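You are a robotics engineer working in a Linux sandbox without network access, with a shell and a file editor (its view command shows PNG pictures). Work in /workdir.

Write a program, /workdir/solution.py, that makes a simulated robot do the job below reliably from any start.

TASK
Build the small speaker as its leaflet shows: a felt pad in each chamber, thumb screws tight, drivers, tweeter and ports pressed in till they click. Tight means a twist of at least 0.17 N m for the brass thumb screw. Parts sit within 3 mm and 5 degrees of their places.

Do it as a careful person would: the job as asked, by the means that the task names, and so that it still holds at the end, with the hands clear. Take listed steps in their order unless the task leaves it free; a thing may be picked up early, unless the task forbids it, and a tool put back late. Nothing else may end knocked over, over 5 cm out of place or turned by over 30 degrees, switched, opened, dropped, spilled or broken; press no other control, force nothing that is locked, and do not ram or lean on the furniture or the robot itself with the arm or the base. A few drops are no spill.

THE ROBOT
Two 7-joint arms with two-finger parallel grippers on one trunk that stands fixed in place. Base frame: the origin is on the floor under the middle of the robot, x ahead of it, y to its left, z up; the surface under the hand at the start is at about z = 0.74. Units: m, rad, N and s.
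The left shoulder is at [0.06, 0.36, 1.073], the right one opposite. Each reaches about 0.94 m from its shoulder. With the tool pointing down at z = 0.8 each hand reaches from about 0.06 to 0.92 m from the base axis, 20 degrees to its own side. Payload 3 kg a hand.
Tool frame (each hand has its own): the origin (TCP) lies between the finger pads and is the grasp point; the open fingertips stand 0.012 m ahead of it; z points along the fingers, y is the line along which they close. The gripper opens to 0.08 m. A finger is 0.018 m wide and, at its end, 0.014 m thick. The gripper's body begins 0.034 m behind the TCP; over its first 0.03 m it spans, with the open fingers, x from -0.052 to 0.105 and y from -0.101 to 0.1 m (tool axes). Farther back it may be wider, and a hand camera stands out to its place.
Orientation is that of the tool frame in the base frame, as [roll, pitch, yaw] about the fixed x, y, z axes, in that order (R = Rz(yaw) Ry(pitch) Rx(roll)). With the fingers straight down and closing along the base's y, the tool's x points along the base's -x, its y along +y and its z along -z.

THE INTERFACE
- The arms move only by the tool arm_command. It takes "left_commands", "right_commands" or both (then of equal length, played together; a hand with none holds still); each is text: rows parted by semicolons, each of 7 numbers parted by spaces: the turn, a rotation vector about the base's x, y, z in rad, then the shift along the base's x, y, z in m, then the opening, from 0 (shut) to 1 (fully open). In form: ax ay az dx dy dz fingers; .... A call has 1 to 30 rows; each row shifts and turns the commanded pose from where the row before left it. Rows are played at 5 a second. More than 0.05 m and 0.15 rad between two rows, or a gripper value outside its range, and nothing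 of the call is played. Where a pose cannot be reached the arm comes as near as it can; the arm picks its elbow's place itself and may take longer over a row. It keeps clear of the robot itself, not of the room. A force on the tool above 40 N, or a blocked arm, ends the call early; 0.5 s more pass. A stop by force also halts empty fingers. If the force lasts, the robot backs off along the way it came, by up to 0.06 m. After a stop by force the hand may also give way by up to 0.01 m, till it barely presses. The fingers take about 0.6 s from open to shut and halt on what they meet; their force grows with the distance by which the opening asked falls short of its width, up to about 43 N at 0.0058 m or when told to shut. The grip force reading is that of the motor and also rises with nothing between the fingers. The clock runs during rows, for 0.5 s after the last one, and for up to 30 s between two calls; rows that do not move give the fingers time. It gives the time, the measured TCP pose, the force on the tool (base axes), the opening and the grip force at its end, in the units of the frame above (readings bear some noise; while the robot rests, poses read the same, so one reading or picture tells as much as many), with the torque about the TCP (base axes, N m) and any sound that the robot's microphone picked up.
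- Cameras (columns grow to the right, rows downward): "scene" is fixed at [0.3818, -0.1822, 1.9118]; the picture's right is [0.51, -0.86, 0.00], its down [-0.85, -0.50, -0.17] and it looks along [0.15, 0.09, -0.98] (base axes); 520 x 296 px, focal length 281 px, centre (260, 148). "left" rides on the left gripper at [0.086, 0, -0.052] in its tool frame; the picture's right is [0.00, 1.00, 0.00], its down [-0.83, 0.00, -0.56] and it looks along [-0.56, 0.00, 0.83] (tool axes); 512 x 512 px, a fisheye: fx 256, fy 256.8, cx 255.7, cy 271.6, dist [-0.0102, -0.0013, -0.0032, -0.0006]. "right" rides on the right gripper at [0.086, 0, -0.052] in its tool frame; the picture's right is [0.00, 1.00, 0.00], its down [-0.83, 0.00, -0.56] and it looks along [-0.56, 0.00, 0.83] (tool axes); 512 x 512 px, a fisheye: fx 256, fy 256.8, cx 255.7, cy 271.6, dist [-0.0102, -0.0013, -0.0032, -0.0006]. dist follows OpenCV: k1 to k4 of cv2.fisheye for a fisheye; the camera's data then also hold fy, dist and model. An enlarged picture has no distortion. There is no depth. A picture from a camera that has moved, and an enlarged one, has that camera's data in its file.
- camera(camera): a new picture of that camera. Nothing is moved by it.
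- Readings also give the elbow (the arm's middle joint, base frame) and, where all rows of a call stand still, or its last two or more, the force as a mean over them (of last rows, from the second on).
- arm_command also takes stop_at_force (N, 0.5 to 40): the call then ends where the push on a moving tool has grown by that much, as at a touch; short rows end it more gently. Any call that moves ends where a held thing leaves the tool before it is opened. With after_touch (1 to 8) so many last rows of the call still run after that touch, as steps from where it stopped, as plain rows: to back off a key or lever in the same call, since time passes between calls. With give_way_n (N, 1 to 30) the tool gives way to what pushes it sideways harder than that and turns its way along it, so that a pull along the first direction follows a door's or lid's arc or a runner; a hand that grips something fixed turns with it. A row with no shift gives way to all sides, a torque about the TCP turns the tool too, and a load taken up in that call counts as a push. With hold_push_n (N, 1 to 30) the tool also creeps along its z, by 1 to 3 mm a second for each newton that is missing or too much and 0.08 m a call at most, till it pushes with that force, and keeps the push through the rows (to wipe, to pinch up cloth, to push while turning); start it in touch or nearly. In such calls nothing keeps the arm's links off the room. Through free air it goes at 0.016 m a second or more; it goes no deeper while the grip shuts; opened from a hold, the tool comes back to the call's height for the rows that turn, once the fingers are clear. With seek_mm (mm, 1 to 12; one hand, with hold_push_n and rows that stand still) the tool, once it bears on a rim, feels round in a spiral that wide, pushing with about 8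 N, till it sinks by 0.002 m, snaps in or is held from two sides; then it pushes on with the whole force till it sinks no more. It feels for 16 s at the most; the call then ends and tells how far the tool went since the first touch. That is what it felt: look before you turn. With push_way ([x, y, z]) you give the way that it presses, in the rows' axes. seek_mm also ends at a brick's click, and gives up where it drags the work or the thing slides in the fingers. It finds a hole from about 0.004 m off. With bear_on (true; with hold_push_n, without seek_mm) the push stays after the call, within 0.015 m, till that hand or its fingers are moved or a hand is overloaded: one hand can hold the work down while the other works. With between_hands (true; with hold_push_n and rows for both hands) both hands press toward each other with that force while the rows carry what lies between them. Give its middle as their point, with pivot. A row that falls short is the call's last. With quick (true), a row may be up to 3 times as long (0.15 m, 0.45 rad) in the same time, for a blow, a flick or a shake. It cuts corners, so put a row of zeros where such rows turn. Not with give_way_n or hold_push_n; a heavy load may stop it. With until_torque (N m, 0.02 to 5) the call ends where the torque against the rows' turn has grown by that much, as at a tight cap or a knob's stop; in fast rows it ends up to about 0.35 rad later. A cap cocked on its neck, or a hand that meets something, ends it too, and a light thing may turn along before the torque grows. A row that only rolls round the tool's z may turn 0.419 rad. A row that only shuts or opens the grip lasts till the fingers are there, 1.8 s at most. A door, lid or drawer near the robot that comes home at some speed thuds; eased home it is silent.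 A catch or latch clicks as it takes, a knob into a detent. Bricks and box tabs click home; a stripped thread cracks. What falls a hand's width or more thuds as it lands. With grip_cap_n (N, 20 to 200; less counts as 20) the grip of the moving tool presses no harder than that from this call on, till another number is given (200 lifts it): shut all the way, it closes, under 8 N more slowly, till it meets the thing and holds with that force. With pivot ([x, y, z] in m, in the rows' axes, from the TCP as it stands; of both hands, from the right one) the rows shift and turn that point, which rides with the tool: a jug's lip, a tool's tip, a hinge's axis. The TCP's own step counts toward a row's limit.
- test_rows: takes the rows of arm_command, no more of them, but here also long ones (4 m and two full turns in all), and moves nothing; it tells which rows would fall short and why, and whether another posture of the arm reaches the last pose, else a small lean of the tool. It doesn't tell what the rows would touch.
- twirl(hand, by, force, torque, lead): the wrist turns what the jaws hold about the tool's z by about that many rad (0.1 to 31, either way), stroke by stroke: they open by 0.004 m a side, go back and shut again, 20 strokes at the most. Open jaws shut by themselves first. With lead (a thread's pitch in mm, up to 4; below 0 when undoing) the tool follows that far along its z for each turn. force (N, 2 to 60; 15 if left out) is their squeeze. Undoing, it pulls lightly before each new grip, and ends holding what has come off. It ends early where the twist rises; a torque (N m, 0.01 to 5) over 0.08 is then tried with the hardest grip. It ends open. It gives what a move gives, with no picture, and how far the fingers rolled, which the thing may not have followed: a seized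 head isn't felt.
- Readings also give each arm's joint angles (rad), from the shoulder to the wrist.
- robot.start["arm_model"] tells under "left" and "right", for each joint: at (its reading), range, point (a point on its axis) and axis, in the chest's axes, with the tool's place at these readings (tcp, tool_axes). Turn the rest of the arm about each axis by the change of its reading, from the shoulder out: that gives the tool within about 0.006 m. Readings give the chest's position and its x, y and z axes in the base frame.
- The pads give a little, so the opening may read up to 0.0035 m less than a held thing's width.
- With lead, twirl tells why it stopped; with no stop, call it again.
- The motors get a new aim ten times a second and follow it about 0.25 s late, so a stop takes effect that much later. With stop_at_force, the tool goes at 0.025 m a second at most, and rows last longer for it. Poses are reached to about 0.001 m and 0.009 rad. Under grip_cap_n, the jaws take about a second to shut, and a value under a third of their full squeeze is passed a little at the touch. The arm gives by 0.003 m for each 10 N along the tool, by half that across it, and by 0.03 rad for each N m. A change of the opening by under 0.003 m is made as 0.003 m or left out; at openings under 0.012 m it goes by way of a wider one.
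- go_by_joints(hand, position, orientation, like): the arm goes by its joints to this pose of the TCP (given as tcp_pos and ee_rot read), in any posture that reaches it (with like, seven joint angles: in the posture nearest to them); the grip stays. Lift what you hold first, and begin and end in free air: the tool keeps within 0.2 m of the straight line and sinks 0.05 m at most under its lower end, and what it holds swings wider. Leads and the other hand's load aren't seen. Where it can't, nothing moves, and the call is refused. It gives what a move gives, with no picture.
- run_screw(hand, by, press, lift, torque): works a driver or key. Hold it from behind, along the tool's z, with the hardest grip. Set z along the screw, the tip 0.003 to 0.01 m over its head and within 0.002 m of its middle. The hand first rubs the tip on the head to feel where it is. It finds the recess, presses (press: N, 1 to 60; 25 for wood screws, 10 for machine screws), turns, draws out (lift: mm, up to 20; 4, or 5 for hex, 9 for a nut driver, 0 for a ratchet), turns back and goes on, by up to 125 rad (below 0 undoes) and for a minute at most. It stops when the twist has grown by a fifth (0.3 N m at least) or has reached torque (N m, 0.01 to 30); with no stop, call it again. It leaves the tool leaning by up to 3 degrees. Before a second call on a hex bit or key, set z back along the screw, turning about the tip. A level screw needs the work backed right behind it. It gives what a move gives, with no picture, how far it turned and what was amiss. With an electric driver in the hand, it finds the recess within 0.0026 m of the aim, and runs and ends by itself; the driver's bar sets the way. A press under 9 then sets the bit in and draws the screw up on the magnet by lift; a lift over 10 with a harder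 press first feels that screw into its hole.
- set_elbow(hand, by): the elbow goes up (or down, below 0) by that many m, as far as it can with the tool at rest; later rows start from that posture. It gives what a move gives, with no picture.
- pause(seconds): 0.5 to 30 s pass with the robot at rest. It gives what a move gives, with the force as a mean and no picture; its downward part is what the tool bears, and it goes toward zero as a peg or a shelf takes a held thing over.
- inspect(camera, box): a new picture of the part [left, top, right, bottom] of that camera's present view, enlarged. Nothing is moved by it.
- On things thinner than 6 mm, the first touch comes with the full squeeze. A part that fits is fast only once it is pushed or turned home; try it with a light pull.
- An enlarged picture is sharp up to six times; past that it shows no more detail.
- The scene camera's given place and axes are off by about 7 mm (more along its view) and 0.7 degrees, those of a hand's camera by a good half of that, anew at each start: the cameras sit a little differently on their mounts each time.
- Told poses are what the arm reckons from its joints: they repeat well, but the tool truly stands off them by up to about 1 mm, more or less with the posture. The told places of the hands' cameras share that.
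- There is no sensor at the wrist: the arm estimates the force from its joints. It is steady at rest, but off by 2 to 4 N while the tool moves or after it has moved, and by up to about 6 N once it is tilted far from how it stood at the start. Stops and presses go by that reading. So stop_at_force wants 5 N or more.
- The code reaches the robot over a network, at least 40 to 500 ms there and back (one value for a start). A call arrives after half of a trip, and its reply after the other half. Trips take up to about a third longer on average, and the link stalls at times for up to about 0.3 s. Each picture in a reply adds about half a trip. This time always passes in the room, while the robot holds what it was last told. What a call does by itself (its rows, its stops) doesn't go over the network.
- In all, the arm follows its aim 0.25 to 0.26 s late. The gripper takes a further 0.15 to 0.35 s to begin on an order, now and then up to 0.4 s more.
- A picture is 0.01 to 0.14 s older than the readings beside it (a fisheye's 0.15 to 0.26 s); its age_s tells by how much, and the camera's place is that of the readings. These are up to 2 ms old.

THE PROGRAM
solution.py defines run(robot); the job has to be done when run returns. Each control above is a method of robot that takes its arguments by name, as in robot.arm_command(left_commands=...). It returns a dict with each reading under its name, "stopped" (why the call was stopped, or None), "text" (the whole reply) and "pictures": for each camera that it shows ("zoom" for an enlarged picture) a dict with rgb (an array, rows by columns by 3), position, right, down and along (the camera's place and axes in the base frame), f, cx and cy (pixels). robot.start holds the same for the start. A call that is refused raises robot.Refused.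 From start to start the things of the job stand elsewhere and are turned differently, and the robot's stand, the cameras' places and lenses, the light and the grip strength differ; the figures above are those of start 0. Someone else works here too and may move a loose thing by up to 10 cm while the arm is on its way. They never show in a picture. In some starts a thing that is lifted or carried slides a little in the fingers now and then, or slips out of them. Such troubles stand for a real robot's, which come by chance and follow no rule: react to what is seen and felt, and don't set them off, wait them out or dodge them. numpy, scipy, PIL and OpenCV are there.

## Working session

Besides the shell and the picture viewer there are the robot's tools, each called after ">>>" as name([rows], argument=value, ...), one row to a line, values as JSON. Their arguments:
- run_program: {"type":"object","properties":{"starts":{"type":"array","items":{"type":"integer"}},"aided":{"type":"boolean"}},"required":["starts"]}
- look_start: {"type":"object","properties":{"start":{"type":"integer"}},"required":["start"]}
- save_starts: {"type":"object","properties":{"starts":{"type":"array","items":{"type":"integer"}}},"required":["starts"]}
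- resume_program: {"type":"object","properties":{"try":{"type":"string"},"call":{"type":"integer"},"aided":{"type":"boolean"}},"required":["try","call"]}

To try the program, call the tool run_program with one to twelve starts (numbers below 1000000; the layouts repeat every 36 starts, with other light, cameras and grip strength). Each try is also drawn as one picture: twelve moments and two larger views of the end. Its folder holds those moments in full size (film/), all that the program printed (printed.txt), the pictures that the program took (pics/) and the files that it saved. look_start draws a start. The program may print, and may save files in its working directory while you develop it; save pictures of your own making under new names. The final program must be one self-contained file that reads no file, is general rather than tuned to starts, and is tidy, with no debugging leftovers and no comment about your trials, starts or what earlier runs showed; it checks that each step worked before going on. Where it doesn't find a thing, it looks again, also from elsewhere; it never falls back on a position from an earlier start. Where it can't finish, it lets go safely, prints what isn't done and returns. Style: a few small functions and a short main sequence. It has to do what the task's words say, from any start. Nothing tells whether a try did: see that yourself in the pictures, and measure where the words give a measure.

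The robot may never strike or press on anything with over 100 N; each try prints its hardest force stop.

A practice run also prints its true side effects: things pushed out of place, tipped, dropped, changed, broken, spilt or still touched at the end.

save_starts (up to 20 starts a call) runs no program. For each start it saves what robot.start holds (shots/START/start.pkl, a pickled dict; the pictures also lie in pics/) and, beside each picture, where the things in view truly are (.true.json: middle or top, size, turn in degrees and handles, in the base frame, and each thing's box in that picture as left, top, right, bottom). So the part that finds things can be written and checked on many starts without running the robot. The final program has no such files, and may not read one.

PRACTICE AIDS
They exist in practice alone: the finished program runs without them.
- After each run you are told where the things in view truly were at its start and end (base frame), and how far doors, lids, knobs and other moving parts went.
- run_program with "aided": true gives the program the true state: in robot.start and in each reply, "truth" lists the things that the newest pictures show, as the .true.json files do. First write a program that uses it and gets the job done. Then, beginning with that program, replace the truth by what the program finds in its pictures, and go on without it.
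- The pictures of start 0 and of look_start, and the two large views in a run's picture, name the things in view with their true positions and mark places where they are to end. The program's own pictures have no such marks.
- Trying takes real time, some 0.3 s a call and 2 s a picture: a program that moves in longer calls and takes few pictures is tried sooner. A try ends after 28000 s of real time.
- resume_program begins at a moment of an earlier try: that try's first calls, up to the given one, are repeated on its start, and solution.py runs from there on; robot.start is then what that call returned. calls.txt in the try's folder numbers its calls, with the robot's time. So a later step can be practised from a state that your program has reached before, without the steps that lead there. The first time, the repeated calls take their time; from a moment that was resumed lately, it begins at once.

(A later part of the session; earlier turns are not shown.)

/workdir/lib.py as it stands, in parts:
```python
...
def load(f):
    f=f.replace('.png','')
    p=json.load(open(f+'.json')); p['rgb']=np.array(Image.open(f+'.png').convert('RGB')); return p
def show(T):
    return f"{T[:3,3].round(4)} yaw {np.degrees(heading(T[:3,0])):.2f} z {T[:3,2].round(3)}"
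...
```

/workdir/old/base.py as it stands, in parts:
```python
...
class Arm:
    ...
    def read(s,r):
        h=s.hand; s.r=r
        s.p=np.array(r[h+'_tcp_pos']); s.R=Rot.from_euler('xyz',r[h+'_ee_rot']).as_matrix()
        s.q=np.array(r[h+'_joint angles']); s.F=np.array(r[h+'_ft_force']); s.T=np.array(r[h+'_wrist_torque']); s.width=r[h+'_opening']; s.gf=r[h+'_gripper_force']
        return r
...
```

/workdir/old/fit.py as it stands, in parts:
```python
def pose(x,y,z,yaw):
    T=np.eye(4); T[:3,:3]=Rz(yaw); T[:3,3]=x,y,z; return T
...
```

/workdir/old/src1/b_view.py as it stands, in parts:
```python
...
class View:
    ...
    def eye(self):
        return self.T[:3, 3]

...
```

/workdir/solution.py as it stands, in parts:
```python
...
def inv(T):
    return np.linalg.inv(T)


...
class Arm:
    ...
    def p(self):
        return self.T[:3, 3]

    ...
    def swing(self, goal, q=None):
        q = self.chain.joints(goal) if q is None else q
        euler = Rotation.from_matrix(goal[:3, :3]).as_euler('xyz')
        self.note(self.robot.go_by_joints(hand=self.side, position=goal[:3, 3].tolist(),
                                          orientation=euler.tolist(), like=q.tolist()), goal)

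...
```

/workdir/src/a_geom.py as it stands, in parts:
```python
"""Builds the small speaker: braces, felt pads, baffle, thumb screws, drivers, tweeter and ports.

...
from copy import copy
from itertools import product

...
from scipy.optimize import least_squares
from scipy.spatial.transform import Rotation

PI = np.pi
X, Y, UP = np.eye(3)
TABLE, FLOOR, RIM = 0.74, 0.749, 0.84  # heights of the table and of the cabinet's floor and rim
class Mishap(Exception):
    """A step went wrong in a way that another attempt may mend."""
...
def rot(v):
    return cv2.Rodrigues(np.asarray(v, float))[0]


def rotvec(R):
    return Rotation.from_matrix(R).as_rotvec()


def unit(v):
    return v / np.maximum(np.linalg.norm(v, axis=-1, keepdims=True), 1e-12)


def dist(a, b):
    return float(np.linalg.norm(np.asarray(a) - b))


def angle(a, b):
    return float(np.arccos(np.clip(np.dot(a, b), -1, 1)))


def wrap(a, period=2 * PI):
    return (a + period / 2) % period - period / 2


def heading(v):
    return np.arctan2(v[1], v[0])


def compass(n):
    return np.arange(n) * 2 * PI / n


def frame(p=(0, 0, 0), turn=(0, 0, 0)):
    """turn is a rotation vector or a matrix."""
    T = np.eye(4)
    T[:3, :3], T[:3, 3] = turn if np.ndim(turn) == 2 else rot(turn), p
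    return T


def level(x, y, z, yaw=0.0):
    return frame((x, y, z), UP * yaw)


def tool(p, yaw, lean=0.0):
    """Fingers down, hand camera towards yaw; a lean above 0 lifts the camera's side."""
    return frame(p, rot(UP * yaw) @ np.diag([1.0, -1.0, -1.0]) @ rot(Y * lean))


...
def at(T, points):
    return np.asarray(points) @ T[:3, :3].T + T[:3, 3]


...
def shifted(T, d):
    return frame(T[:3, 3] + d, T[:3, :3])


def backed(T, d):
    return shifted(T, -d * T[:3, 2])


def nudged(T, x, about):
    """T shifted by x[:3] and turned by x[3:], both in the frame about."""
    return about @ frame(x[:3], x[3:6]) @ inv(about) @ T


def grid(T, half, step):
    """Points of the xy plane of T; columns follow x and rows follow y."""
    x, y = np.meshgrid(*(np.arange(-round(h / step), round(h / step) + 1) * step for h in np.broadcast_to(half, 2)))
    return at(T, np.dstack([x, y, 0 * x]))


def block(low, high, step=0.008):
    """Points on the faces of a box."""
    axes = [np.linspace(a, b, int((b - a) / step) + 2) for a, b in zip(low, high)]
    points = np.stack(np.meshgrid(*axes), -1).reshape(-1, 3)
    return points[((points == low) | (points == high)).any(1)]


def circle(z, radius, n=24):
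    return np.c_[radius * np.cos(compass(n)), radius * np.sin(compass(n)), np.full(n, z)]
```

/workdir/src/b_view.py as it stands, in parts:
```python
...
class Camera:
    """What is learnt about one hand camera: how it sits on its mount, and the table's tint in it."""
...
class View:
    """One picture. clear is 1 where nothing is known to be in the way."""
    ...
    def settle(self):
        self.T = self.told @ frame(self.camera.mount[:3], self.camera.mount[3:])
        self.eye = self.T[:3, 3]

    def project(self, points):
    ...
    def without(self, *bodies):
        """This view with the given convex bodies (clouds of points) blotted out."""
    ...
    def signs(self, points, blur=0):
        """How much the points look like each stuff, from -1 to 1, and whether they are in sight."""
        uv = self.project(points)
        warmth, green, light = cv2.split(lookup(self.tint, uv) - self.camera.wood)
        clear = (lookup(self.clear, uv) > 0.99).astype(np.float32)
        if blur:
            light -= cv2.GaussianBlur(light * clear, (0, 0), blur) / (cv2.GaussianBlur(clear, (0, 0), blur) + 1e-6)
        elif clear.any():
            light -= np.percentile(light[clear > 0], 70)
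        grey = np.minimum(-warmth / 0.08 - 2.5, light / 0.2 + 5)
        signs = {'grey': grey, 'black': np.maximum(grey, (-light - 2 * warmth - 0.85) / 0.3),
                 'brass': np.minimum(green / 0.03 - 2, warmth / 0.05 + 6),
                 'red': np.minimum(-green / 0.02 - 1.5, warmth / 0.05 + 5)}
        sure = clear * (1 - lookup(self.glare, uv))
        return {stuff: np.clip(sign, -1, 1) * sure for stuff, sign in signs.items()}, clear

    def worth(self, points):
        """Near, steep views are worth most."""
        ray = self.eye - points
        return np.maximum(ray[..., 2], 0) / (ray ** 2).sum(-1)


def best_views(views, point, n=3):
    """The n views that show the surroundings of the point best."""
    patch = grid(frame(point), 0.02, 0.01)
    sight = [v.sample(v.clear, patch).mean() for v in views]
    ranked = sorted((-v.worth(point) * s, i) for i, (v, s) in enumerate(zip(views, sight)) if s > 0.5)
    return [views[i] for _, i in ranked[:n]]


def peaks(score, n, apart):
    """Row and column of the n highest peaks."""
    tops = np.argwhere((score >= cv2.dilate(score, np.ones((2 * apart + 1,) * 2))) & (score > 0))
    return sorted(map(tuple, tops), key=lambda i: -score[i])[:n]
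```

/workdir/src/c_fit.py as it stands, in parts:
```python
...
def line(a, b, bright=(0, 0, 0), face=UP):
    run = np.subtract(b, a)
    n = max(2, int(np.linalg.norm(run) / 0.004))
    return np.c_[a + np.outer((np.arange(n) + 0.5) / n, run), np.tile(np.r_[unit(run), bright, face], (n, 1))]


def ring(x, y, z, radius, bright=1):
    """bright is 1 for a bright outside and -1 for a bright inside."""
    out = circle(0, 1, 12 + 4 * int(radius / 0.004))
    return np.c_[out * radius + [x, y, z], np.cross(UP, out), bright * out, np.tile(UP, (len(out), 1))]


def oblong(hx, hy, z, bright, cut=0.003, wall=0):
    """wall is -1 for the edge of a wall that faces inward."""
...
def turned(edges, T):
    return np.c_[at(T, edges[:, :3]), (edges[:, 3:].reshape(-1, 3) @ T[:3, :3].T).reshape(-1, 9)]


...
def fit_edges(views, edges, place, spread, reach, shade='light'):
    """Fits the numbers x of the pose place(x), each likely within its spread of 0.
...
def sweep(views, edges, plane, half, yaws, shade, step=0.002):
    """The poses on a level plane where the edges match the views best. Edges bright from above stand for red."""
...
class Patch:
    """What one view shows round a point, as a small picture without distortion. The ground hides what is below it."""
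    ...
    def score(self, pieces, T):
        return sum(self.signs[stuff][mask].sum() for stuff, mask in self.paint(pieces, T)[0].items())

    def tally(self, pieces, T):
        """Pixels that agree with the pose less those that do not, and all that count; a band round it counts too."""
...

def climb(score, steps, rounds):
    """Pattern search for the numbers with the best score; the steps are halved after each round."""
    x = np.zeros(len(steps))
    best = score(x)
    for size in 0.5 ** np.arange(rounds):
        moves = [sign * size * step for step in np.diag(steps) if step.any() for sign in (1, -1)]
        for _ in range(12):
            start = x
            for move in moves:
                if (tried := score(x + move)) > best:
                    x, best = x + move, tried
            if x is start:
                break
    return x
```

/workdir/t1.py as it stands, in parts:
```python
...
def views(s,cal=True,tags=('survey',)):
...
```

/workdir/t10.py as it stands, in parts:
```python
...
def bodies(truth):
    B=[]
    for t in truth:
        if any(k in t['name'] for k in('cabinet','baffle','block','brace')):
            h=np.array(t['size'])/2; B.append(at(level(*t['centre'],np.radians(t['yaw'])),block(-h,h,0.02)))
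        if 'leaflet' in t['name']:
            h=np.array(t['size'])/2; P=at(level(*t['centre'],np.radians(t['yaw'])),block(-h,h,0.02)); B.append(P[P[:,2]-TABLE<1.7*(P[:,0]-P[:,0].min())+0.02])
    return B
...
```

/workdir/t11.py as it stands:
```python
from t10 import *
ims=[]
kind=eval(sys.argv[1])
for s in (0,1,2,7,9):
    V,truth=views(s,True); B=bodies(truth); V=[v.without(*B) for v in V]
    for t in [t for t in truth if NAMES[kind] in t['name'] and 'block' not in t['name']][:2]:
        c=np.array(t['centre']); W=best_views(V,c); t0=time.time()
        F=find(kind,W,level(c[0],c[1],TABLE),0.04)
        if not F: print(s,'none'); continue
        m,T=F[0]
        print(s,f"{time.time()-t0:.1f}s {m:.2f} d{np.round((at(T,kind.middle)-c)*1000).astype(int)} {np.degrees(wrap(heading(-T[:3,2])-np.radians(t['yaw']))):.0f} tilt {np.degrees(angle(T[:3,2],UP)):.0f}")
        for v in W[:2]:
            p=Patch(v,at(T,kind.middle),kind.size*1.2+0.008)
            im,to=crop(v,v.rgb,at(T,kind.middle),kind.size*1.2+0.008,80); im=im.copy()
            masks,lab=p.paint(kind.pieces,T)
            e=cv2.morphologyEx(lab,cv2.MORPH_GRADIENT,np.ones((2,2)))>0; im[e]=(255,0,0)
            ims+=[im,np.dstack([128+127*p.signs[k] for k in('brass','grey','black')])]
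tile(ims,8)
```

View /workdir/m.png

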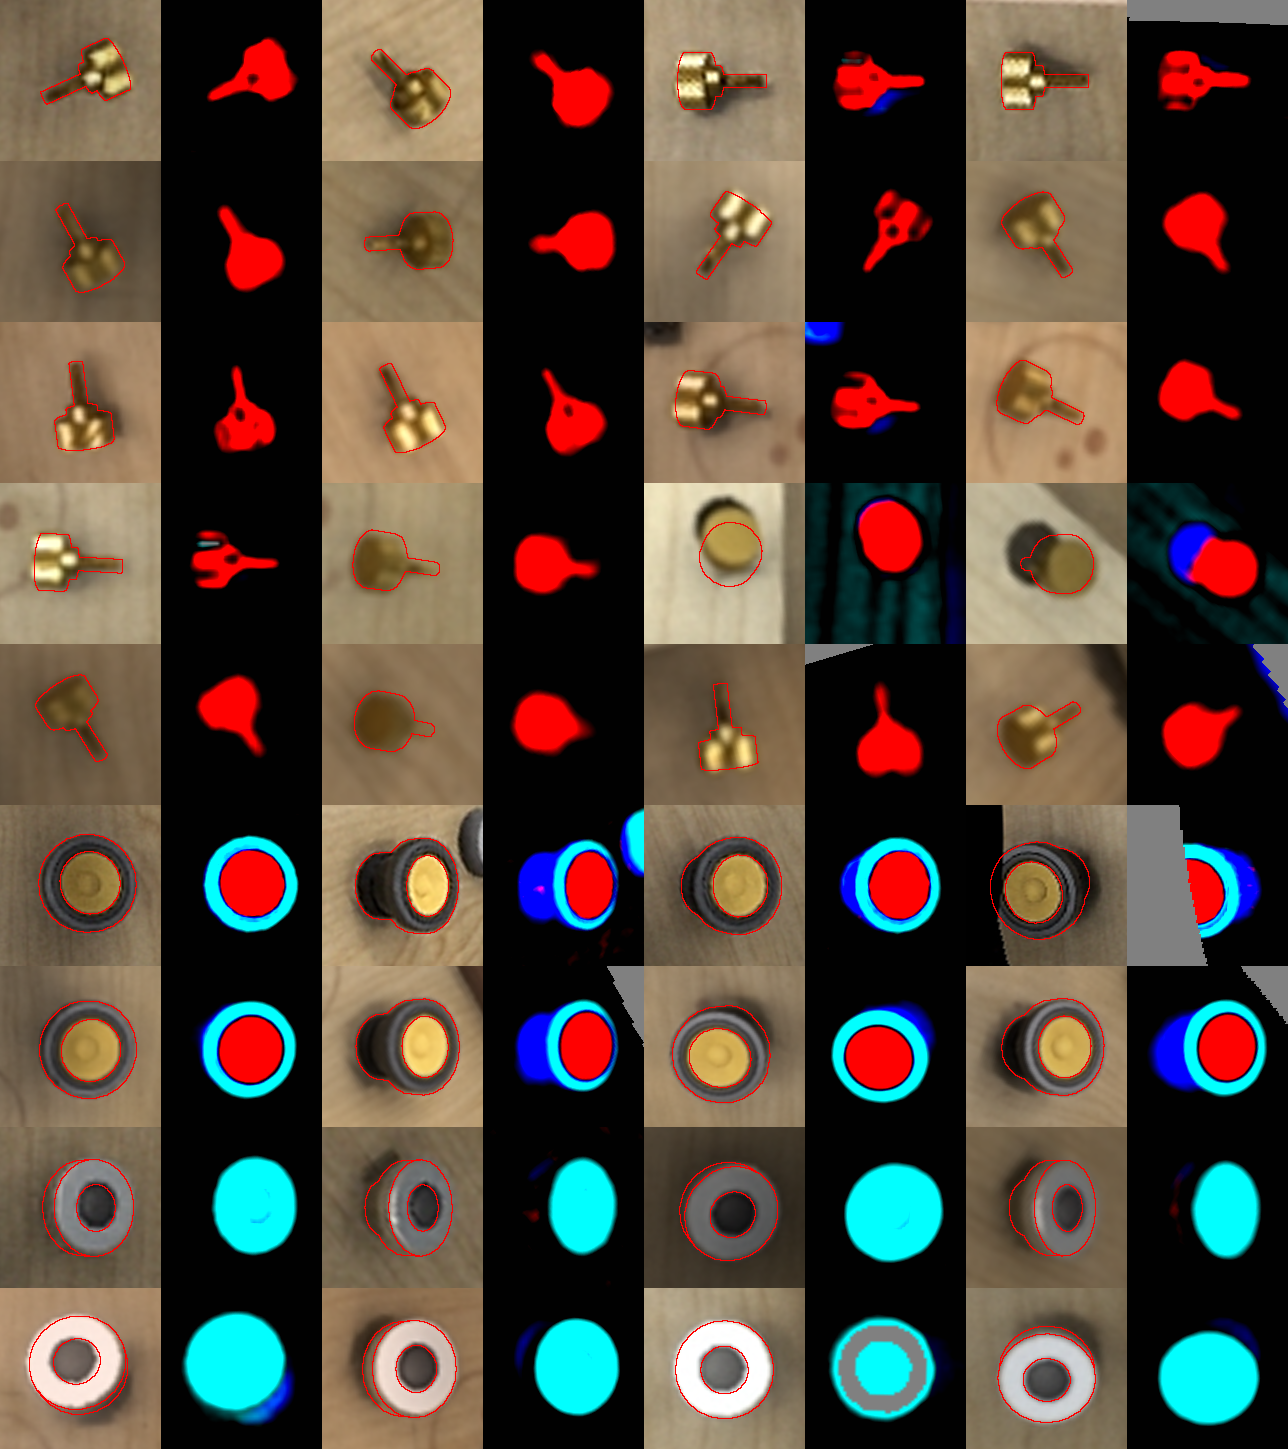

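```bash
cd /workdir && python3 - <<'EOF'
s=open('src/a_geom.py').read()
s=s.replace("from itertools import product","from functools import lru_cache\nfrom itertools import islice, product")
s=s.replace("from scipy.spatial.transform","from scipy.spatial import cKDTree\nfrom scipy.spatial.transform")
s=s.replace('''def wrap(''','''def swing(a, b):
    """The shortest turn from direction a to direction b."""
    return unit(np.cross(a, b)) * angle(a, b)


def wrap(''')
s=s.replace('''def circle(''','''def tiles(T, low, high):
    """A box as a list of small boxes, each given by its corners."""
    cuts = [np.linspace(a, b, int((b - a) / 0.115) + 2) for a, b in zip(low[:2], high[:2])]
    return [at(T, list(product(x, y, (low[2], high[2])))) for x, y in product(*(zip(c, c[1:]) for c in cuts))]


def circle(''')
open('src/a_geom.py','w').write(s)
s=open('src/b_view.py').read()
s=s.replace("""'brass': np.minimum(green / 0.03 - 2, warmth / 0.05 + 6),""","""'brass': np.maximum(np.minimum(green / 0.03 - 2, warmth / 0.05 + 6), np.minimum(light / 0.1 - 4, 0)),""")
open('src/b_view.py','w').write(s)
EOF
cat > src/d_kinds.py <<'EOF'
# ---------------------------------------------------------------- kinds of things
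# A thing's frame lies in its top, with z up as it sits in the speaker.

FLAT, FREE, HELD = np.array([[1, 1, 0, 0, 0, 1], [1, 1, 1, 1, 1, 1], [1, 0.3, 1, 0, 1, 0]])  # what a fit may change

# G is the tool's pose in the part's frame and jaws the opening before the grip.
# With a final grip the part can be put in its seat.
Grip = namedtuple('Grip', 'G width jaws final')


def pinches(T, width, depth, yaws, leans, final=False, play=0.02):
    """Grips on the origin of T, which lies this deep ahead of the TCP."""
    return [Grip(T @ backed(tool(0, yaw, np.radians(lean)), depth), width, min(width + play, 0.08), final and lean > -25)
            for lean in leans for yaw in yaws]


class Round:
    """A turned part. Its profile lists (stuff, z, radius, z, radius) for each piece; at tilts it can rest."""

    def __init__(self, name, profile, tilts, head, stem=None, good=0.45):
        self.name, self.tilts, self.good, self.turns = name, np.radians(tilts), good, compass(24)
        self.pieces = [(stuff, np.r_[circle(a, ra), circle(b, rb)]) for stuff, a, ra, b, rb in profile]
        self.points = np.vstack([points for _, points in self.pieces])
        self.length = -self.points[:, 2].min()
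        self.middle = -UP * self.length / 2
        self.size = np.linalg.norm(self.points - self.middle, axis=1).max()
        self.grips = pinches(frame(UP * head[0]), head[1], 0.006, self.turns, range(-50, 41, 10), True)
        if stem:
            self.grips += pinches(frame(UP * stem[0]), stem[1], 0.004, self.turns, range(75, 286, 15))

    def fit(self, views, T, free, about=None, ground=0):
        """The best pose near T, and how well it agrees with the views."""
        middle = at(T, self.middle)
        about = frame(middle) if about is None else about
        patches = [Patch(v, middle, self.size * 1.2 + 0.008, ground) for v in views]
        steps = free * np.repeat([0.003, 0.003 / self.size], 3)
        moved = nudged(T, climb(lambda x: sum(p.score(self.pieces, nudged(T, x, about)) for p in patches), steps), about)
        agree, count = np.sum([(0, 0)] + [p.tally(self.pieces, moved) for p in patches], 0)
        return frame(moved[:3, 3], rot(swing(T[:3, 2], moved[:3, 2])) @ T[:3, :3]), agree / max(count, 1500)

    def guesses(self, views, plane, half):
        """Likely poses on a level plane, or sunk into a hole in it."""
        points = grid(shifted(plane, UP * self.length * 0.4), half, 0.003)
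        likeness, total = 0, 1e-6
        for view in views:
            signs, clear = view.signs(points, blur=15)
            like = np.max([signs.get(stuff, -clear) for stuff, _ in self.pieces], 0).clip(0)
            likeness, total = likeness + like * view.worth(points) ** 2, total + clear * view.worth(points) ** 2
        near, far = (cv2.GaussianBlur(likeness / total, (0, 0), k * self.size / 0.003) for k in (0.4, 1.2))
        for i in peaks(near - far - 0.04, 16, 5):
            spot = np.r_[points[i][:2], plane[2, 3]]
            for tilt in self.tilts:
                for yaw in compass(8 if np.sin(tilt) > 0.2 else 1):
                    T = level(0, 0, 0, yaw) @ frame(turn=Y * tilt) @ frame(-self.middle)
                    yield shifted(T, spot - UP * at(T, self.points)[:, 2].min())
            if spot[2] > TABLE + 0.02:
                yield frame(spot + UP * 0.014)


class Plate:
    """A thing with straight edges, in a box from low to high. Its faces list the ways that it may lie:
    the turn from upright, the height of its top face over the ground, and that face's edges."""

    def __init__(self, name, low, high, edges, faces=None, grips=(), good=0.55, shade='light'):
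        self.name, self.edges, self.grips, self.good, self.shade = name, edges, list(grips), good, shade
        self.low, self.high, self.points, self.turns = low, high, block(low, high), compass(2)
        self.middle, self.size, self.length = np.add(low, high) / 2, dist(low, high) / 2, -low[2]
        self.faces = faces or [(frame(), self.length, edges)]

    def fit(self, views, T, free, about=None, ground=0):
        about = frame(at(T, self.middle)) if about is None else about
        spread = (free + 0.02) * np.repeat([0.008, 0.008 / self.size], 3)
        x, share = fit_edges(views, self.edges, lambda x: nudged(T, x, about), spread, 0.005, self.shade)
        return nudged(T, x, about), share

    def guesses(self, views, plane, half):
        for lying, height, edges in self.faces:
            yaws = np.arange(0, PI, 0.003 / self.size)
            for T in sweep(views, edges, shifted(plane, UP * height), half, yaws, self.shade):
                yield T @ lying


def brace_edges():
    corners = np.array([[0.0465, 0.038], [0.0515, 0.033]])
    half = np.r_[corners, corners[::-1] * [1, -1]]
    outline = np.insert(np.r_[half, -half], 1, 0, axis=1) - UP * 0.038
    edges = [turned(ring(0, 0, 0.0045, 0.02, 0), frame(-UP * 0.038, X * side * PI / 2)) for side in (1, -1)]
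    for a, b in zip(outline, np.roll(outline, -1, 0)):
        out = unit(np.cross(b - a, Y))
        edges += [line(a + side * 0.0045, b + side * 0.0045, face=unit(side + out)) for side in (Y, -Y)]
    return np.vstack(edges)


def brace_grips():
    """Across its top edge, or from either face through the window."""
    grips = pinches(frame(-UP * 0.006), 0.009, 0, compass(2), range(-20, 31, 10), True)
    for x, side in product((0.036, -0.036), (1, -1)):
        grips += pinches(frame((x, 0, -0.038), X * side * PI / 2), 0.0315, 0.009, (PI / 2, -PI / 2), (0, 15), play=0.014)
    return grips


SCREW_SEATS = [(x * 0.131, y * 0.041) for x, y in ((1, 1), (1, -1), (-1, -1), (-1, 1))]
HOLES = [(0, 0.0215), (0.074, 0.029), (-0.074, 0.029), (0.1275, 0.016), (-0.1275, 0.016)]  # place, gasket radius

CABINET = Plate('cabinet', (-0.16, -0.07, -0.1), (0.16, 0.07, 0), np.vstack(
    [ring(x, y, -0.012, 0.0028) for x, y in SCREW_SEATS]
    + [oblong(0.1426, 0.0527, -0.012, 1, cut=0.026), oblong(0.1531, 0.0632, 0, 1, wall=-1),
       oblong(0.1531, 0.0632, -0.012, -1, wall=-1)]), good=0.72,
    faces=[(frame(), 0.1, np.r_[oblong(0.157, 0.067, 0, 0), oblong(0.146, 0.056, 0, 0)] + np.eye(12)[8])])
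BAFFLE = Plate('baffle', (-0.152, -0.062, -0.012), (0.152, 0.062, 0), np.vstack(
    [ring(x, y, 0, 0.003) for x, y in SCREW_SEATS] + [ring(x, 0, 0, r) for x, r in HOLES]
    + [oblong(0.152, 0.062, 0, -1)]), grips=[
    grip for x in (0.0329, -0.0329)
    for grip in pinches(frame((x, 0, -0.005)), 0.034, 0.006, (PI / 2, -PI / 2), range(-20, 31, 10), True, 0.012)])
BRACE = Plate('brace', (-0.0515, -0.0045, -0.076), (0.0515, 0.0045, 0), brace_edges(), grips=brace_grips(), good=0.45, faces=[
    (frame(), 0.085, oblong(0.0465, 0.0045, 0, -1, cut=0)),
    (frame((0, -0.038, -0.0045), X * PI / 2), 0.009, np.r_[oblong(0.0515, 0.038, 0, -1), ring(0, 0, 0, 0.02)])])
HOLDER = Plate('holder', (-0.085, -0.0425, -0.025), (0.085, 0.0425, 0), oblong(0.085, 0.0425, 0, -1), good=0.75)
LEAFLET = Plate('leaflet', (-0.21, 0, 0), (0.21, 0.002, 0.002), np.vstack(
    [line(-X * 0.21, X * 0.21, Y)] + [line(s * 0.21, s * 0.21 + [0, -0.02, 0.03], s) for s in (X, -X)]), shade='warmth')

FELT = Round('felt pad', [('grey', 0, 0.027, -0.02, 0.027)], (0, 90), head=(-0.01, 0.054))
SCREW = Round('thumb screw', [('brass', 0, 0.011, -0.01, 0.011), ('brass', -0.01, 0.006, -0.014, 0.006),
                              ('brass', -0.014, 0.0025, -0.032, 0.0025)],
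              (90, 180), head=(-0.005, 0.022), stem=(-0.025, 0.005))
DRIVER = Round('driver', [('brass', 0.001, 0.019, 0.001, 0.019), ('black', 0, 0.03, -0.01, 0.03),
                          ('black', -0.01, 0.025, -0.029, 0.02), ('black', -0.029, 0.022, -0.043, 0.022)],
               (0, 76, 180), head=(-0.005, 0.06), stem=(-0.036, 0.044))
TWEETER = Round('tweeter', [('black', 0.002, 0.009, 0.001, 0.011), ('grey', 0, 0.023, 0, 0.023),
                            ('mirror', 0, 0.023, -0.01, 0.023), ('mirror', -0.01, 0.0175, -0.024, 0.014)],
                (0, 66, 173), head=(-0.005, 0.046), stem=(-0.024, 0.033), good=0.6)
PORT = Round('port', [('black', 0, 0.017, -0.008, 0.017), ('black', -0.008, 0.0125, -0.051, 0.0115)],
             (83, 0, 180), head=(-0.004, 0.034), stem=(-0.033, 0.024), good=0.6)


def find(kind, views, plane, half):
    """All that looks like this kind on a level plane, as (merit, pose), best first."""
    found, kept = [], []
    for guess in kind.guesses(views, plane, half):
        T, merit = kind.fit(best_views(views, at(guess, kind.middle)), guess, FLAT, ground=plane[2, 3])
        found.append((merit, T))
    for merit, T in sorted(found, key=lambda pair: -pair[0]):
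        if all(dist(at(T, kind.middle), at(other, kind.middle)) > 0.02 for _, other in kept):
            kept.append((merit, T))
    return kept


EOF
sed -i 's/def climb(score, steps, rounds):/def climb(score, steps):/; s/for size in 0.5 \*\* np.arange(rounds):/for size in 0.5 ** np.arange(4):/' src/c_fit.py
cat > t12.py <<'EOF'
from t10 import *
for s in (0,1,2,7,9):
    V,truth=views(s,True)
    t=[t for t in truth if 'speaker leaflet' in t['name']][0]
    B=bodies([t for t in truth if 'leaflet' not in t['name']]); V=[v.without(*B) for v in V]
    F=find(LEAFLET,V,level(0.88,0,TABLE),[0.15,0.15])
    print(s,t['centre'][0]-0.0965,t['centre'][1],t['yaw'],[(round(m,2),show(T)[:36]) for m,T in F[:3]])
EOF
python3 t12.py; python3 t11.py FELT
```

```text
0 0.8875 -0.01 -90.0 [(np.float64(0.8), '[ 0.8852 -0.0043  0.74  ] yaw 88.88 '), (np.float64(0.41), '[0.8867 0.0628 0.7401] yaw 88.36 z ['), (np.float64(0.37), '[0.889  0.1411 0.7401] yaw 88.32 z [')]
0 0.2s 0.67 d[-1  0  0] -147 tilt 0
0 0.2s 0.74 d[ 1 -1  0] -115 tilt 0
1 0.2s 0.73 d[ 0 -2  0] -21 tilt 0
1 0.3s 0.67 d[ 1 -2  0] -118 tilt 0
2 0.2s 0.75 d[3 0 0] -121 tilt 0
2 0.2s 0.67 d[ 3 -1  0] -34 tilt 0
7 0.2s 0.65 d[4 0 0] -119 tilt 0
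7 0.2s 0.65 d[2 2 0] 88 tilt 0
9 0.2s 0.67 d[-1  1  0] 118 tilt 0
9 0.1s 0.72 d[-1  1  0] 145 tilt 0Traceback (most recent call last):
  File "/workdir/t12.py", line 4, in <module>
    t=[t for t in truth if 'speaker leaflet' in t['name']][0]
      ~~~~~~~~~~~~~~~~~~~~~~~~~~~~~~~~~~~~~~~~~~~~~~~~~~~~^^^
IndexError: list index out of range
```

View /workdir/m.png

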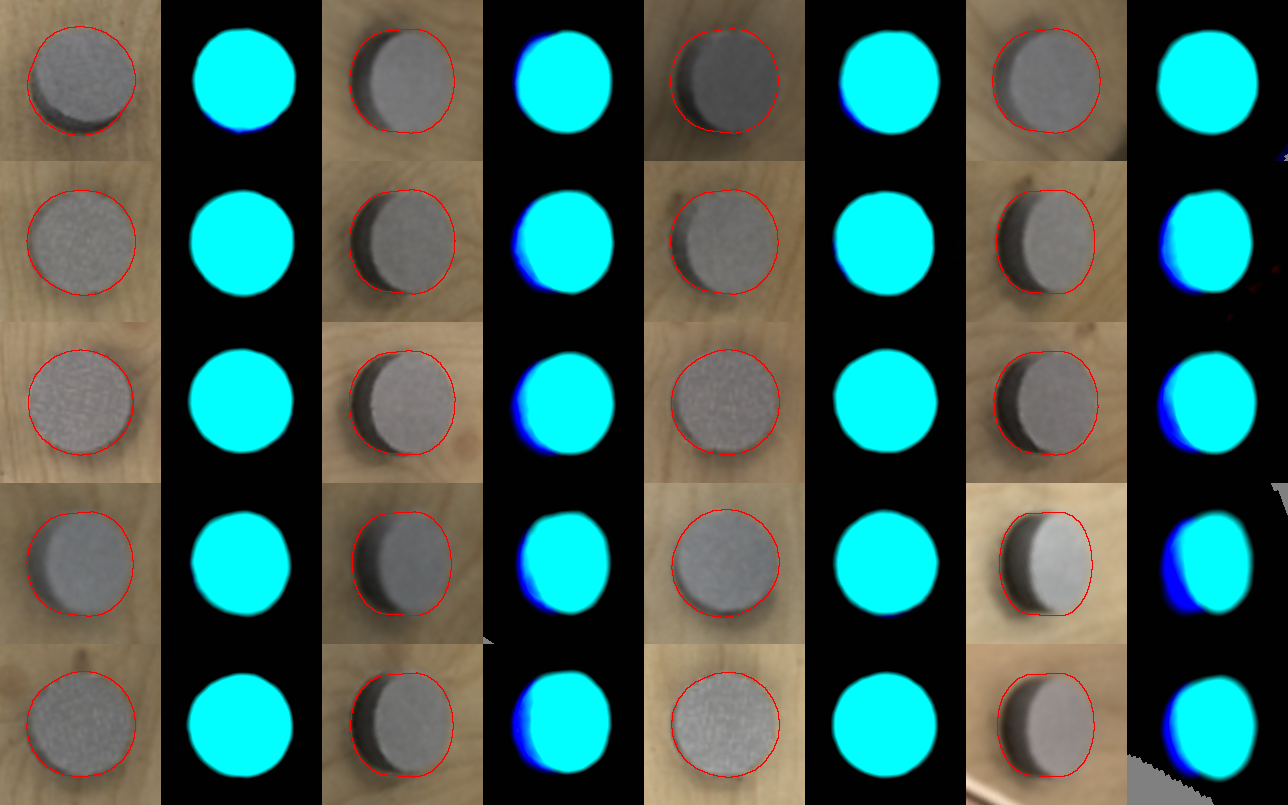

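```bash
cd /workdir && sed -i "s/FELT = Round('felt pad', \[('grey', 0, 0.027, -0.02, 0.027)\], (0, 90), head=(-0.01, 0.054))/FELT = Round('felt pad', [('grey', 0, 0.027, 0, 0.027), ('black', 0, 0.027, -0.02, 0.027)],\n             (0, 90), head=(-0.01, 0.054), good=0.65)/" src/d_kinds.py
cat > src/e_arm.py <<'EOF'
# ---------------------------------------------------------------- the arms

STILL = [np.zeros(6)] * 2


@lru_cache(None)
def hand(jaws):
    """Points on a hand with its jaws this far open, one cloud for each convex piece, fingers first."""
    finger = ((0.009, 0.014, -0.006, 0.012), (0.011, 0.02, -0.02, -0.006), (0.012, 0.026, -0.034, -0.02))
    return [block((-x, jaws / 2, low), (x, jaws / 2 + thick, high), 0.005) * [1, side, 1]
            for x, thick, low, high in finger for side in (1, -1)] + [
        block((-0.022, -0.102, -0.05), (0.022, 0.102, -0.034)), block((-0.034, -0.102, -0.1), (0.034, 0.102, -0.05), 0.012),
        block((-0.054, -0.018, -0.1), (-0.03, 0.018, -0.046)), block((0.02, -0.018, -0.1), (0.075, 0.018, -0.06)),
        block((0.073, -0.018, -0.09), (0.11, 0.018, -0.038)),
        np.vstack([circle(z, 0.085, 48) for z in np.linspace(-0.1, -0.25, 8)])]


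class Chain:
    """The joints of one arm."""
    REST = np.array([0, 0.2, 0, 1.9, 0, 1.0, -0.8])
    PULL = np.array([0.05, 0.05, 0.5, 0.05, 0.25, 0.05, 0.01])

    def __init__(self, start, side):
        model = start['arm_model'][side]
        chest = frame(start['chest position'], np.array(start['chest axes']).T)
        self.zero = np.array(model['at'])
        self.points, self.axes = at(chest, model['point']), unit(np.array(model['axis']) @ chest[:3, :3].T)
        self.tcp = chest @ frame(model['tcp'], np.array(model['tool_axes']).T)
        self.low, self.high = (np.array(model['range']) + [0.12, -0.12]).T
        self.low[3] = 0.65

    def forward(self, q):
        T, points, axes = np.eye(4), [], []
        for point, axis, turn in zip(self.points, self.axes, q - self.zero):
            points.append(at(T, point))
            axes.append(T[:3, :3] @ axis)
            R = rot(axis * turn)
            T = T @ frame(point - R @ point, R)
        return T @ self.tcp, np.array(points), np.array(axes)

    def stretch(self, goal):
        """The distance from the shoulder to the wrist."""
        return dist(at(goal, -UP * 0.207), self.points[0])

    def joints(self, goal):
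        """An elbow-up posture for the tool pose, or None if it is out of easy reach."""
        if self.stretch(goal) > 0.81:
            return None
        q = self.REST.copy()
        q[0] = heading(goal[:3, 3] - self.points[0]) * self.axes[0, 2]
        T, _, axes = self.forward(q)
        q[6] += rotvec(goal[:3, :3] @ T[:3, :3].T @ rot(swing(goal[:3, 2], T[:3, 2]))) @ axes[6]
        for step in range(40):
            T, points, axes = self.forward(q)
            miss = np.r_[goal[:3, 3] - T[:3, 3], 0.3 * rotvec(goal[:3, :3] @ T[:3, :3].T)]
            J = np.r_[np.cross(axes, T[:3, 3] - points).T, 0.3 * axes.T]
            back = J.T @ np.linalg.inv(J @ J.T + 1e-4 * np.eye(6))
            dq = back @ miss + (step < 30) * (np.eye(7) - back @ J) @ (self.PULL * (self.REST - q))
            q += dq / max(1, np.abs(dq).max() / 0.4)
            q[6] = self.REST[6] + wrap(q[6] - self.REST[6])
            q[:6] = np.clip(q, self.low, self.high)[:6]
        return q if np.linalg.norm(miss) < 5e-4 and self.low[6] < q[6] < self.high[6] else None

    def turning(self, q, start, goal):
        """The tool's orientation at each share of the way, rolling the way that the wrist can."""
        way = [self.forward(step)[0][:3, :3] for step in np.linspace(q, self.joints(goal), 12)]
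        rolled = sum(rotvec(a.T @ b)[2] for a, b in zip(way, way[1:]))
        lean = swing(start[:3, 2], goal[:3, 2])
        roll = rolled + wrap(rotvec((rot(lean) @ start[:3, :3]).T @ goal[:3, :3])[2] - rolled)
        return lambda share: rot(share * lean) @ start[:3, :3] @ rot(UP * share * roll), abs(roll) + np.linalg.norm(lean)


class Arm:
    """One arm. load is the kind of part that it holds, and held that part's pose in the tool's frame."""

    def __init__(self, robot, side):
        self.robot, self.side, self.chain, self.camera = robot, side, Chain(robot.start, side), Camera()
        self.home = tool((0.36, 0.42 if side == 'left' else -0.42, 1.08), PI)
        self.jaws, self.load, self.held, self.width, self.let_go_at = 0.08, None, None, 0, None
        self.note(robot.start)
        self.lens = View(robot.start['pictures'][side], self.camera)
        self.perch = inv(self.T) @ self.lens.told

    def note(self, reply, aim=None):
        """Takes in a reply. aim is the pose that was asked for; it counts if the tool got there."""
        p, euler, self.q, self.opening = (np.array(reply[f'{self.side}_{name}'])
                                          for name in ('tcp_pos', 'ee_rot', 'joint angles', 'opening'))
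        self.p, self.T = p, frame(p, Rotation.from_euler('xyz', euler).as_matrix())
        self.stopped, self.text = reply['stopped'], reply['text']
        self.there = aim is not None and dist(aim[:3, 3], p) < 0.003 and dist(aim[:3, :3], self.T[:3, :3]) < 0.04
        self.aim = aim if self.there and not self.stopped else self.T

    def call(self, control, aim=None, **arguments):
        try:
            self.note(getattr(self.robot, control)(**arguments), aim)
        except self.robot.Refused as why:
            raise Mishap(f'the {self.side} arm refused: {why}')
        if self.load and ('left the tool' in self.text or self.opening < self.width - 0.003):
            raise Mishap(f'the {self.drop().name} slipped out')

    def drop(self):
        """Notes that the load is no longer held, and where it was."""
        kind, self.load, self.let_go_at = self.load, None, self.T @ self.held
        return kind

    def play(self, steps, aim=None, **options):
        rows = ';'.join(' '.join(f'{v:.6f}' for v in (*step, self.jaws / 0.08)) for step in steps)
        self.call('arm_command', aim, **{self.side + '_commands': rows}, **options)

    def follow(self, poses, pace=0.035, **options):
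        """Moves the tool straight from pose to pose."""
        rows = []
        for a, b in zip([self.aim] + poses, poses):
            step = np.r_[rotvec(b[:3, :3] @ a[:3, :3].T), b[:3, 3] - a[:3, 3]]
            n = int(max(np.linalg.norm(step[3:]) / pace, np.linalg.norm(step[:3]) / 0.14)) + 1
            rows += [(step / n, frame(a[:3, 3] + step[3:] * k / n, rot(step[:3] * k / n) @ a[:3, :3])) for k in range(1, n + 1)]
        for k in range(0, len(rows), 29):
            steps, aims = zip(*rows[k:k + 29])
            self.play([*steps, np.zeros(6)], aims[-1], **options)
            if not self.there:
                break

    def move(self, *poses):
        """A move through free air, which has to arrive."""
        self.follow(list(poses))
        if not self.there:
            raise Mishap(f'the {self.side} arm fell short')

    def feel(self, goal, force=8):
        """A slow move that ends at a touch."""
        self.follow([goal], pace=0.005, stop_at_force=force)

    def set_jaws(self, width):
        self.jaws = width
        self.play(STILL, self.aim)

    def grasp(self, kind, T, grip):
        """Shuts the jaws on the part at T; felt is only pinched."""
        self.set_jaws(grip.width - 0.008 if kind is FELT else 0)
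        if kind is not FELT and not max(grip.width - 0.005, 0.0015) < self.opening < grip.width + 0.003:
            self.let_go_at = T
            raise Mishap(f'the grip on the {kind.name} failed')
        self.load, self.held, self.width = kind, inv(self.T) @ T, float(self.opening)

    def release(self, play=0.012):
        self.drop()
        self.set_jaws(min(self.width + play, 0.08))

    def go_by_joints(self, goal):
        self.call('go_by_joints', goal, hand=self.side, position=goal[:3, 3].tolist(),
                  orientation=Rotation.from_matrix(goal[:3, :3]).as_euler('xyz').tolist(),
                  like=self.chain.joints(goal).tolist())

    def shape(self):
        """Points on the hand and its load, in the tool's frame."""
        jaws = self.width if self.load else max(self.jaws, float(self.opening))
        return np.vstack(hand(round(jaws, 3)) + ([at(self.held, self.load.points)] if self.load else []))

    def picture(self, control, name, **arguments):
        """A new view, with the hand blotted out."""
        time.sleep(0.3)
        view = View(getattr(self.robot, control)(camera=self.side, **arguments)['pictures'][name], self.camera)
        if name == self.side:
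            view.clear[415:] = 0
        return view.without(*(at(self.T, piece) for piece in hand(round(float(self.opening), 3))[:6]))

    def look(self):
        return self.picture('camera', self.side)

    def zoom(self, kind, T):
        """An enlarged view of the part at T."""
        self.lens.told = self.T @ self.perch
        self.lens.settle()
        uv = self.lens.project(at(T, kind.middle) + (kind.size * 1.3 + 0.01) * np.r_[np.eye(3), -np.eye(3)])
        middle, half = uv.mean(0), max(np.ptp(uv, axis=0).max() / 2, 42)
        return self.picture('inspect', 'zoom', box=np.clip(np.r_[middle - half, middle + half], 0, 512).astype(int).tolist())

    def check_load(self):
        """Sees how the part now sits in the fingers."""
        kind, T = self.load, self.T @ self.held
        view = self.zoom(kind, T) if isinstance(kind, Round) else self.look()
        T, merit = kind.fit([view], T, HELD, about=self.T)
        if merit < 0.3:
            raise Mishap(f'the {kind.name} has shifted in the fingers')
        self.held = inv(self.T) @ T


EOF
cat > src/f_bench.py <<'EOF'
# ---------------------------------------------------------------- the bench

CELL = 0.002
MAP = grid(level(0.65, 0, TABLE), (0.55, 0.74), CELL)


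def cells(points):
    return np.clip(((points[..., :2] - MAP[0, 0, :2]) / CELL).round(), 0, np.array(MAP.shape[1::-1]) - 1).astype(np.int32)


def under(relief, points):
    return relief[tuple(np.moveaxis(cells(points), -1, 0)[::-1])]


def lift(relief, points):
    """By how much the points would have to rise to clear the relief."""
    return (under(relief, points) - points[..., 2]).max(-1)


def widened(relief, margin):
    return cv2.dilate(relief, np.ones((2 * round(margin / CELL) + 1,) * 2))


def easel(T):
    """The boxes that enclose a leaflet which leans back from its foot at T."""
    return [box for k in range(8) for box in tiles(T, (-0.212, -0.02 * k - 0.02, 0), (0.212, -0.02 * k, 0.034 * k + 0.034))]


class Bench:
    """What is known about the table and the things on it."""

    def __init__(self):
        self.cabinet, self.closed = None, False  # closed tells that the baffle is on
        self.low, self.high = np.array([0.25, -0.6]), np.array([1.0, 0.5])  # the part of the table in use
        self.clutter = np.zeros(MAP.shape[:2], bool)
        self.blocks = []  # (top frame, half size) of low blocks that things may lie on
        self.tall = easel(level(0.78, 0.71, TABLE, PI / 2))  # the neighbouring kit's leaflet is kept clear of
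        self.leads = {}  # for each kind, poses where loose parts were seen
        self.fitted = []  # (kind, seat)

    def bodies(self, but=None):
        """All known things as convex clouds, without the loose plate at the pose but."""
        bodies = list(self.tall)
        for T, (x, y) in self.blocks:
            bodies += tiles(T, (-x, -y, TABLE - T[2, 3]), (x, y, 0))
        for kind in (BRACE, BAFFLE):
            for T in self.leads.get(kind, []):
                bodies += tiles(T, kind.low, kind.high) if T is not but else []
        return bodies + self.speaker()

    def speaker(self):
        if self.cabinet is None:
            return []
        bodies = tiles(self.cabinet, CABINET.low, (0.16, 0.07, 0 if self.closed else FLOOR - RIM))
        for side in (1, -1):
            bodies += tiles(self.cabinet, (-0.16, 0.0613 * side - 0.0087, -0.1), (0.16, 0.0613 * side + 0.0087, 0))
            bodies += tiles(self.cabinet, (0.1513 * side - 0.0087, -0.07, -0.1), (0.1513 * side + 0.0087, 0.07, 0))
        return bodies + self.parts()

    def parts(self):
        """The fitted parts that are in sight."""
        return [at(self.cabinet @ seat, kind.points).clip([-9, -9, RIM if self.closed else FLOOR], 9)
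                for kind, seat in self.fitted if (seat[2, 3] > 0) == self.closed and kind is not BAFFLE]

    def relief(self, margin):
        """The height of all that stands on the table, widened by the margin."""
        relief = (TABLE + 0.04 * self.clutter).astype(np.float32)
        relief[MAP[..., 1] < self.low[1] - 0.008] = 2
        for body in self.bodies():
            top = cv2.fillConvexPoly(np.zeros_like(relief), cv2.convexHull(cells(body)), body[:, 2].max())
            np.maximum(relief, top, out=relief)
        return widened(relief, margin)

    def masked(self, views, height=TABLE):
        """The views without all that is known to stand higher than this."""
        bodies = [body.clip([-9, -9, height], 9) for body in self.bodies() if body[:, 2].max() > height + 0.004]
        return [view.without(*bodies) for view in views]

    def see_clutter(self, views):
        """Marks what does not look like bare table in any view that shows it."""
        seen, bare = np.zeros((2,) + self.clutter.shape, bool)
        for view in views:
            signs, clear = view.signs(shifted_map := MAP + UP * 0.008, blur=30)
            shown = (clear > 0) & (unit(view.eye - shifted_map)[..., 2] > 0.6)
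            seen, bare = seen | shown, bare | shown & (np.max(list(signs.values()), 0) <= 0)
        odd = cv2.morphologyEx((seen & ~bare).astype(np.uint8), cv2.MORPH_OPEN, np.ones((3, 3)))
        self.clutter = np.where(seen, odd > 0, self.clutter)

    def see_edges(self):
        """Finds the table's near edge, and its right edge, where a wall stands."""
        x, y = MAP[0, :, 0], MAP[:, 0, 1]
        off_x = self.clutter[(y > -0.45) & (y < 0.4)].mean(0) > 0.6
        off_y = self.clutter[:, (x > 0.4) & (x < 0.85)].mean(1) > 0.6
        self.low = np.array([x[off_x & (x < 0.4)].max(initial=0.2), y[off_y & (y < -0.45)].max(initial=-0.66)])

    def grounds(self, spot, reach):
        """The level places within reach of the spot that a part may lie on, as (frame, half size)."""
        low, high = np.maximum(spot[:2] - reach, self.low + 0.01), np.minimum(spot[:2] + reach, self.high)
        tops = self.blocks + [(T, BAFFLE.high[:2]) for T in self.leads.get(BAFFLE, [])]
        if self.cabinet is not None:
            tops += [(shifted(self.cabinet, UP * z), CABINET.high[:2]) for z in ((0,) if self.closed else (0, -0.015))]
        table = [(level(*(low + high) / 2, TABLE), (high - low) / 2)] if (high - low > 0.02).all() else []
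        return table + [(T, half) for T, half in tops if (np.abs(at(inv(T), spot)[:2]) < np.add(half, reach)).all()]

    def search(self, kind, views, spot, reach):
        """The loose parts of this kind near the spot, as (merit, pose), best first."""
        found = []
        for plane, half in self.grounds(spot, reach):
            found += find(kind, self.masked(views, plane[2, 3]), plane, half)
        return distinct(kind, found)

    def free_spots(self):
        """Places on the table with room for a hand all round, that both arms reach."""
        room = cv2.distanceTransform((self.relief(0) < TABLE + 0.001).astype(np.uint8), cv2.DIST_L2, 3) * CELL
        spots = grid(level(0.54, 0, TABLE), (0.12, 0.32), 0.02).reshape(-1, 3)
        merit = np.minimum(under(room, spots), 0.12) - lift(self.relief(0.1), spots[:, None]) - 0.1 * np.abs(spots[:, 1])
        return spots[np.argsort(-merit)]


EOF
python3 - <<'EOF'
s=open('/workdir/src/d_kinds.py').read()
a=s.index('def find(')
s=s[:a]+'''def distinct(kind, found):
    """Of (merit, pose) pairs that lie at one place only the best; best first."""
    kept = []
    for merit, T in sorted(found, key=lambda pair: -pair[0]):
        if all(dist(at(T, kind.middle), at(other, kind.middle)) > max(0.02, kind.size / 2) for _, other in kept):
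            kept.append((merit, T))
    return kept


def find(kind, views, plane, half):
    """All that looks like this kind on a level plane, as (merit, pose), best first."""
    return distinct(kind, [kind.fit(best_views(views, at(T, kind.middle)), T, FLAT, ground=plane[2, 3])[::-1]
                           for T in kind.guesses(views, plane, half)])


'''
open('/workdir/src/d_kinds.py','w').write(s)
EOF
sed -i 's/^    t=\[t for t in truth if .speaker leaflet.*$//; s/print(s,t\[.centre.\]\[0\]-0.0965,t\[.centre.\]\[1\],t\[.yaw.\],/print(s,/' t12.py; python3 t12.py; python3 t11.py FELT
```

```text
0 [(np.float64(0.8), '[ 0.8852 -0.0043  0.74  ] yaw 88.88 '), (np.float64(0.37), '[0.889  0.1411 0.7401] yaw 88.32 z [')]
1 [(np.float64(0.81), '[0.938  0.0282 0.74  ] yaw 89.85 z [')]
2 [(np.float64(0.79), '[0.8271 0.0371 0.7476] yaw 91.10 z ['), (np.float64(0.32), '[0.9281 0.0012 0.7401] yaw 91.90 z [')]
7 [(np.float64(0.72), '[ 0.8419 -0.0228  0.7364] yaw 89.86 ')]
9 [(np.float64(0.68), '[0.8891 0.0382 0.74  ] yaw 88.56 z ['), (np.float64(0.49), '[ 0.888  -0.1031  0.7399] yaw 89.36 ')]
0 0.3s 0.80 d[0 0 0] -147 tilt 0
0 0.3s 0.81 d[ 2 -1  0] -115 tilt 0
1 0.3s 0.84 d[ 0 -2  0] -21 tilt 0
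1 0.3s 0.79 d[ 1 -2  0] -118 tilt 0
2 0.3s 0.83 d[3 0 0] -121 tilt 0
2 0.3s 0.78 d[ 3 -1  0] -34 tilt 0
7 0.3s 0.76 d[4 0 0] -119 tilt 0
7 0.2s 0.83 d[2 2 0] 88 tilt 0
9 0.3s 0.81 d[-1  1  0] 118 tilt 0
9 0.2s 0.82 d[0 1 0] 145 tilt 0
```

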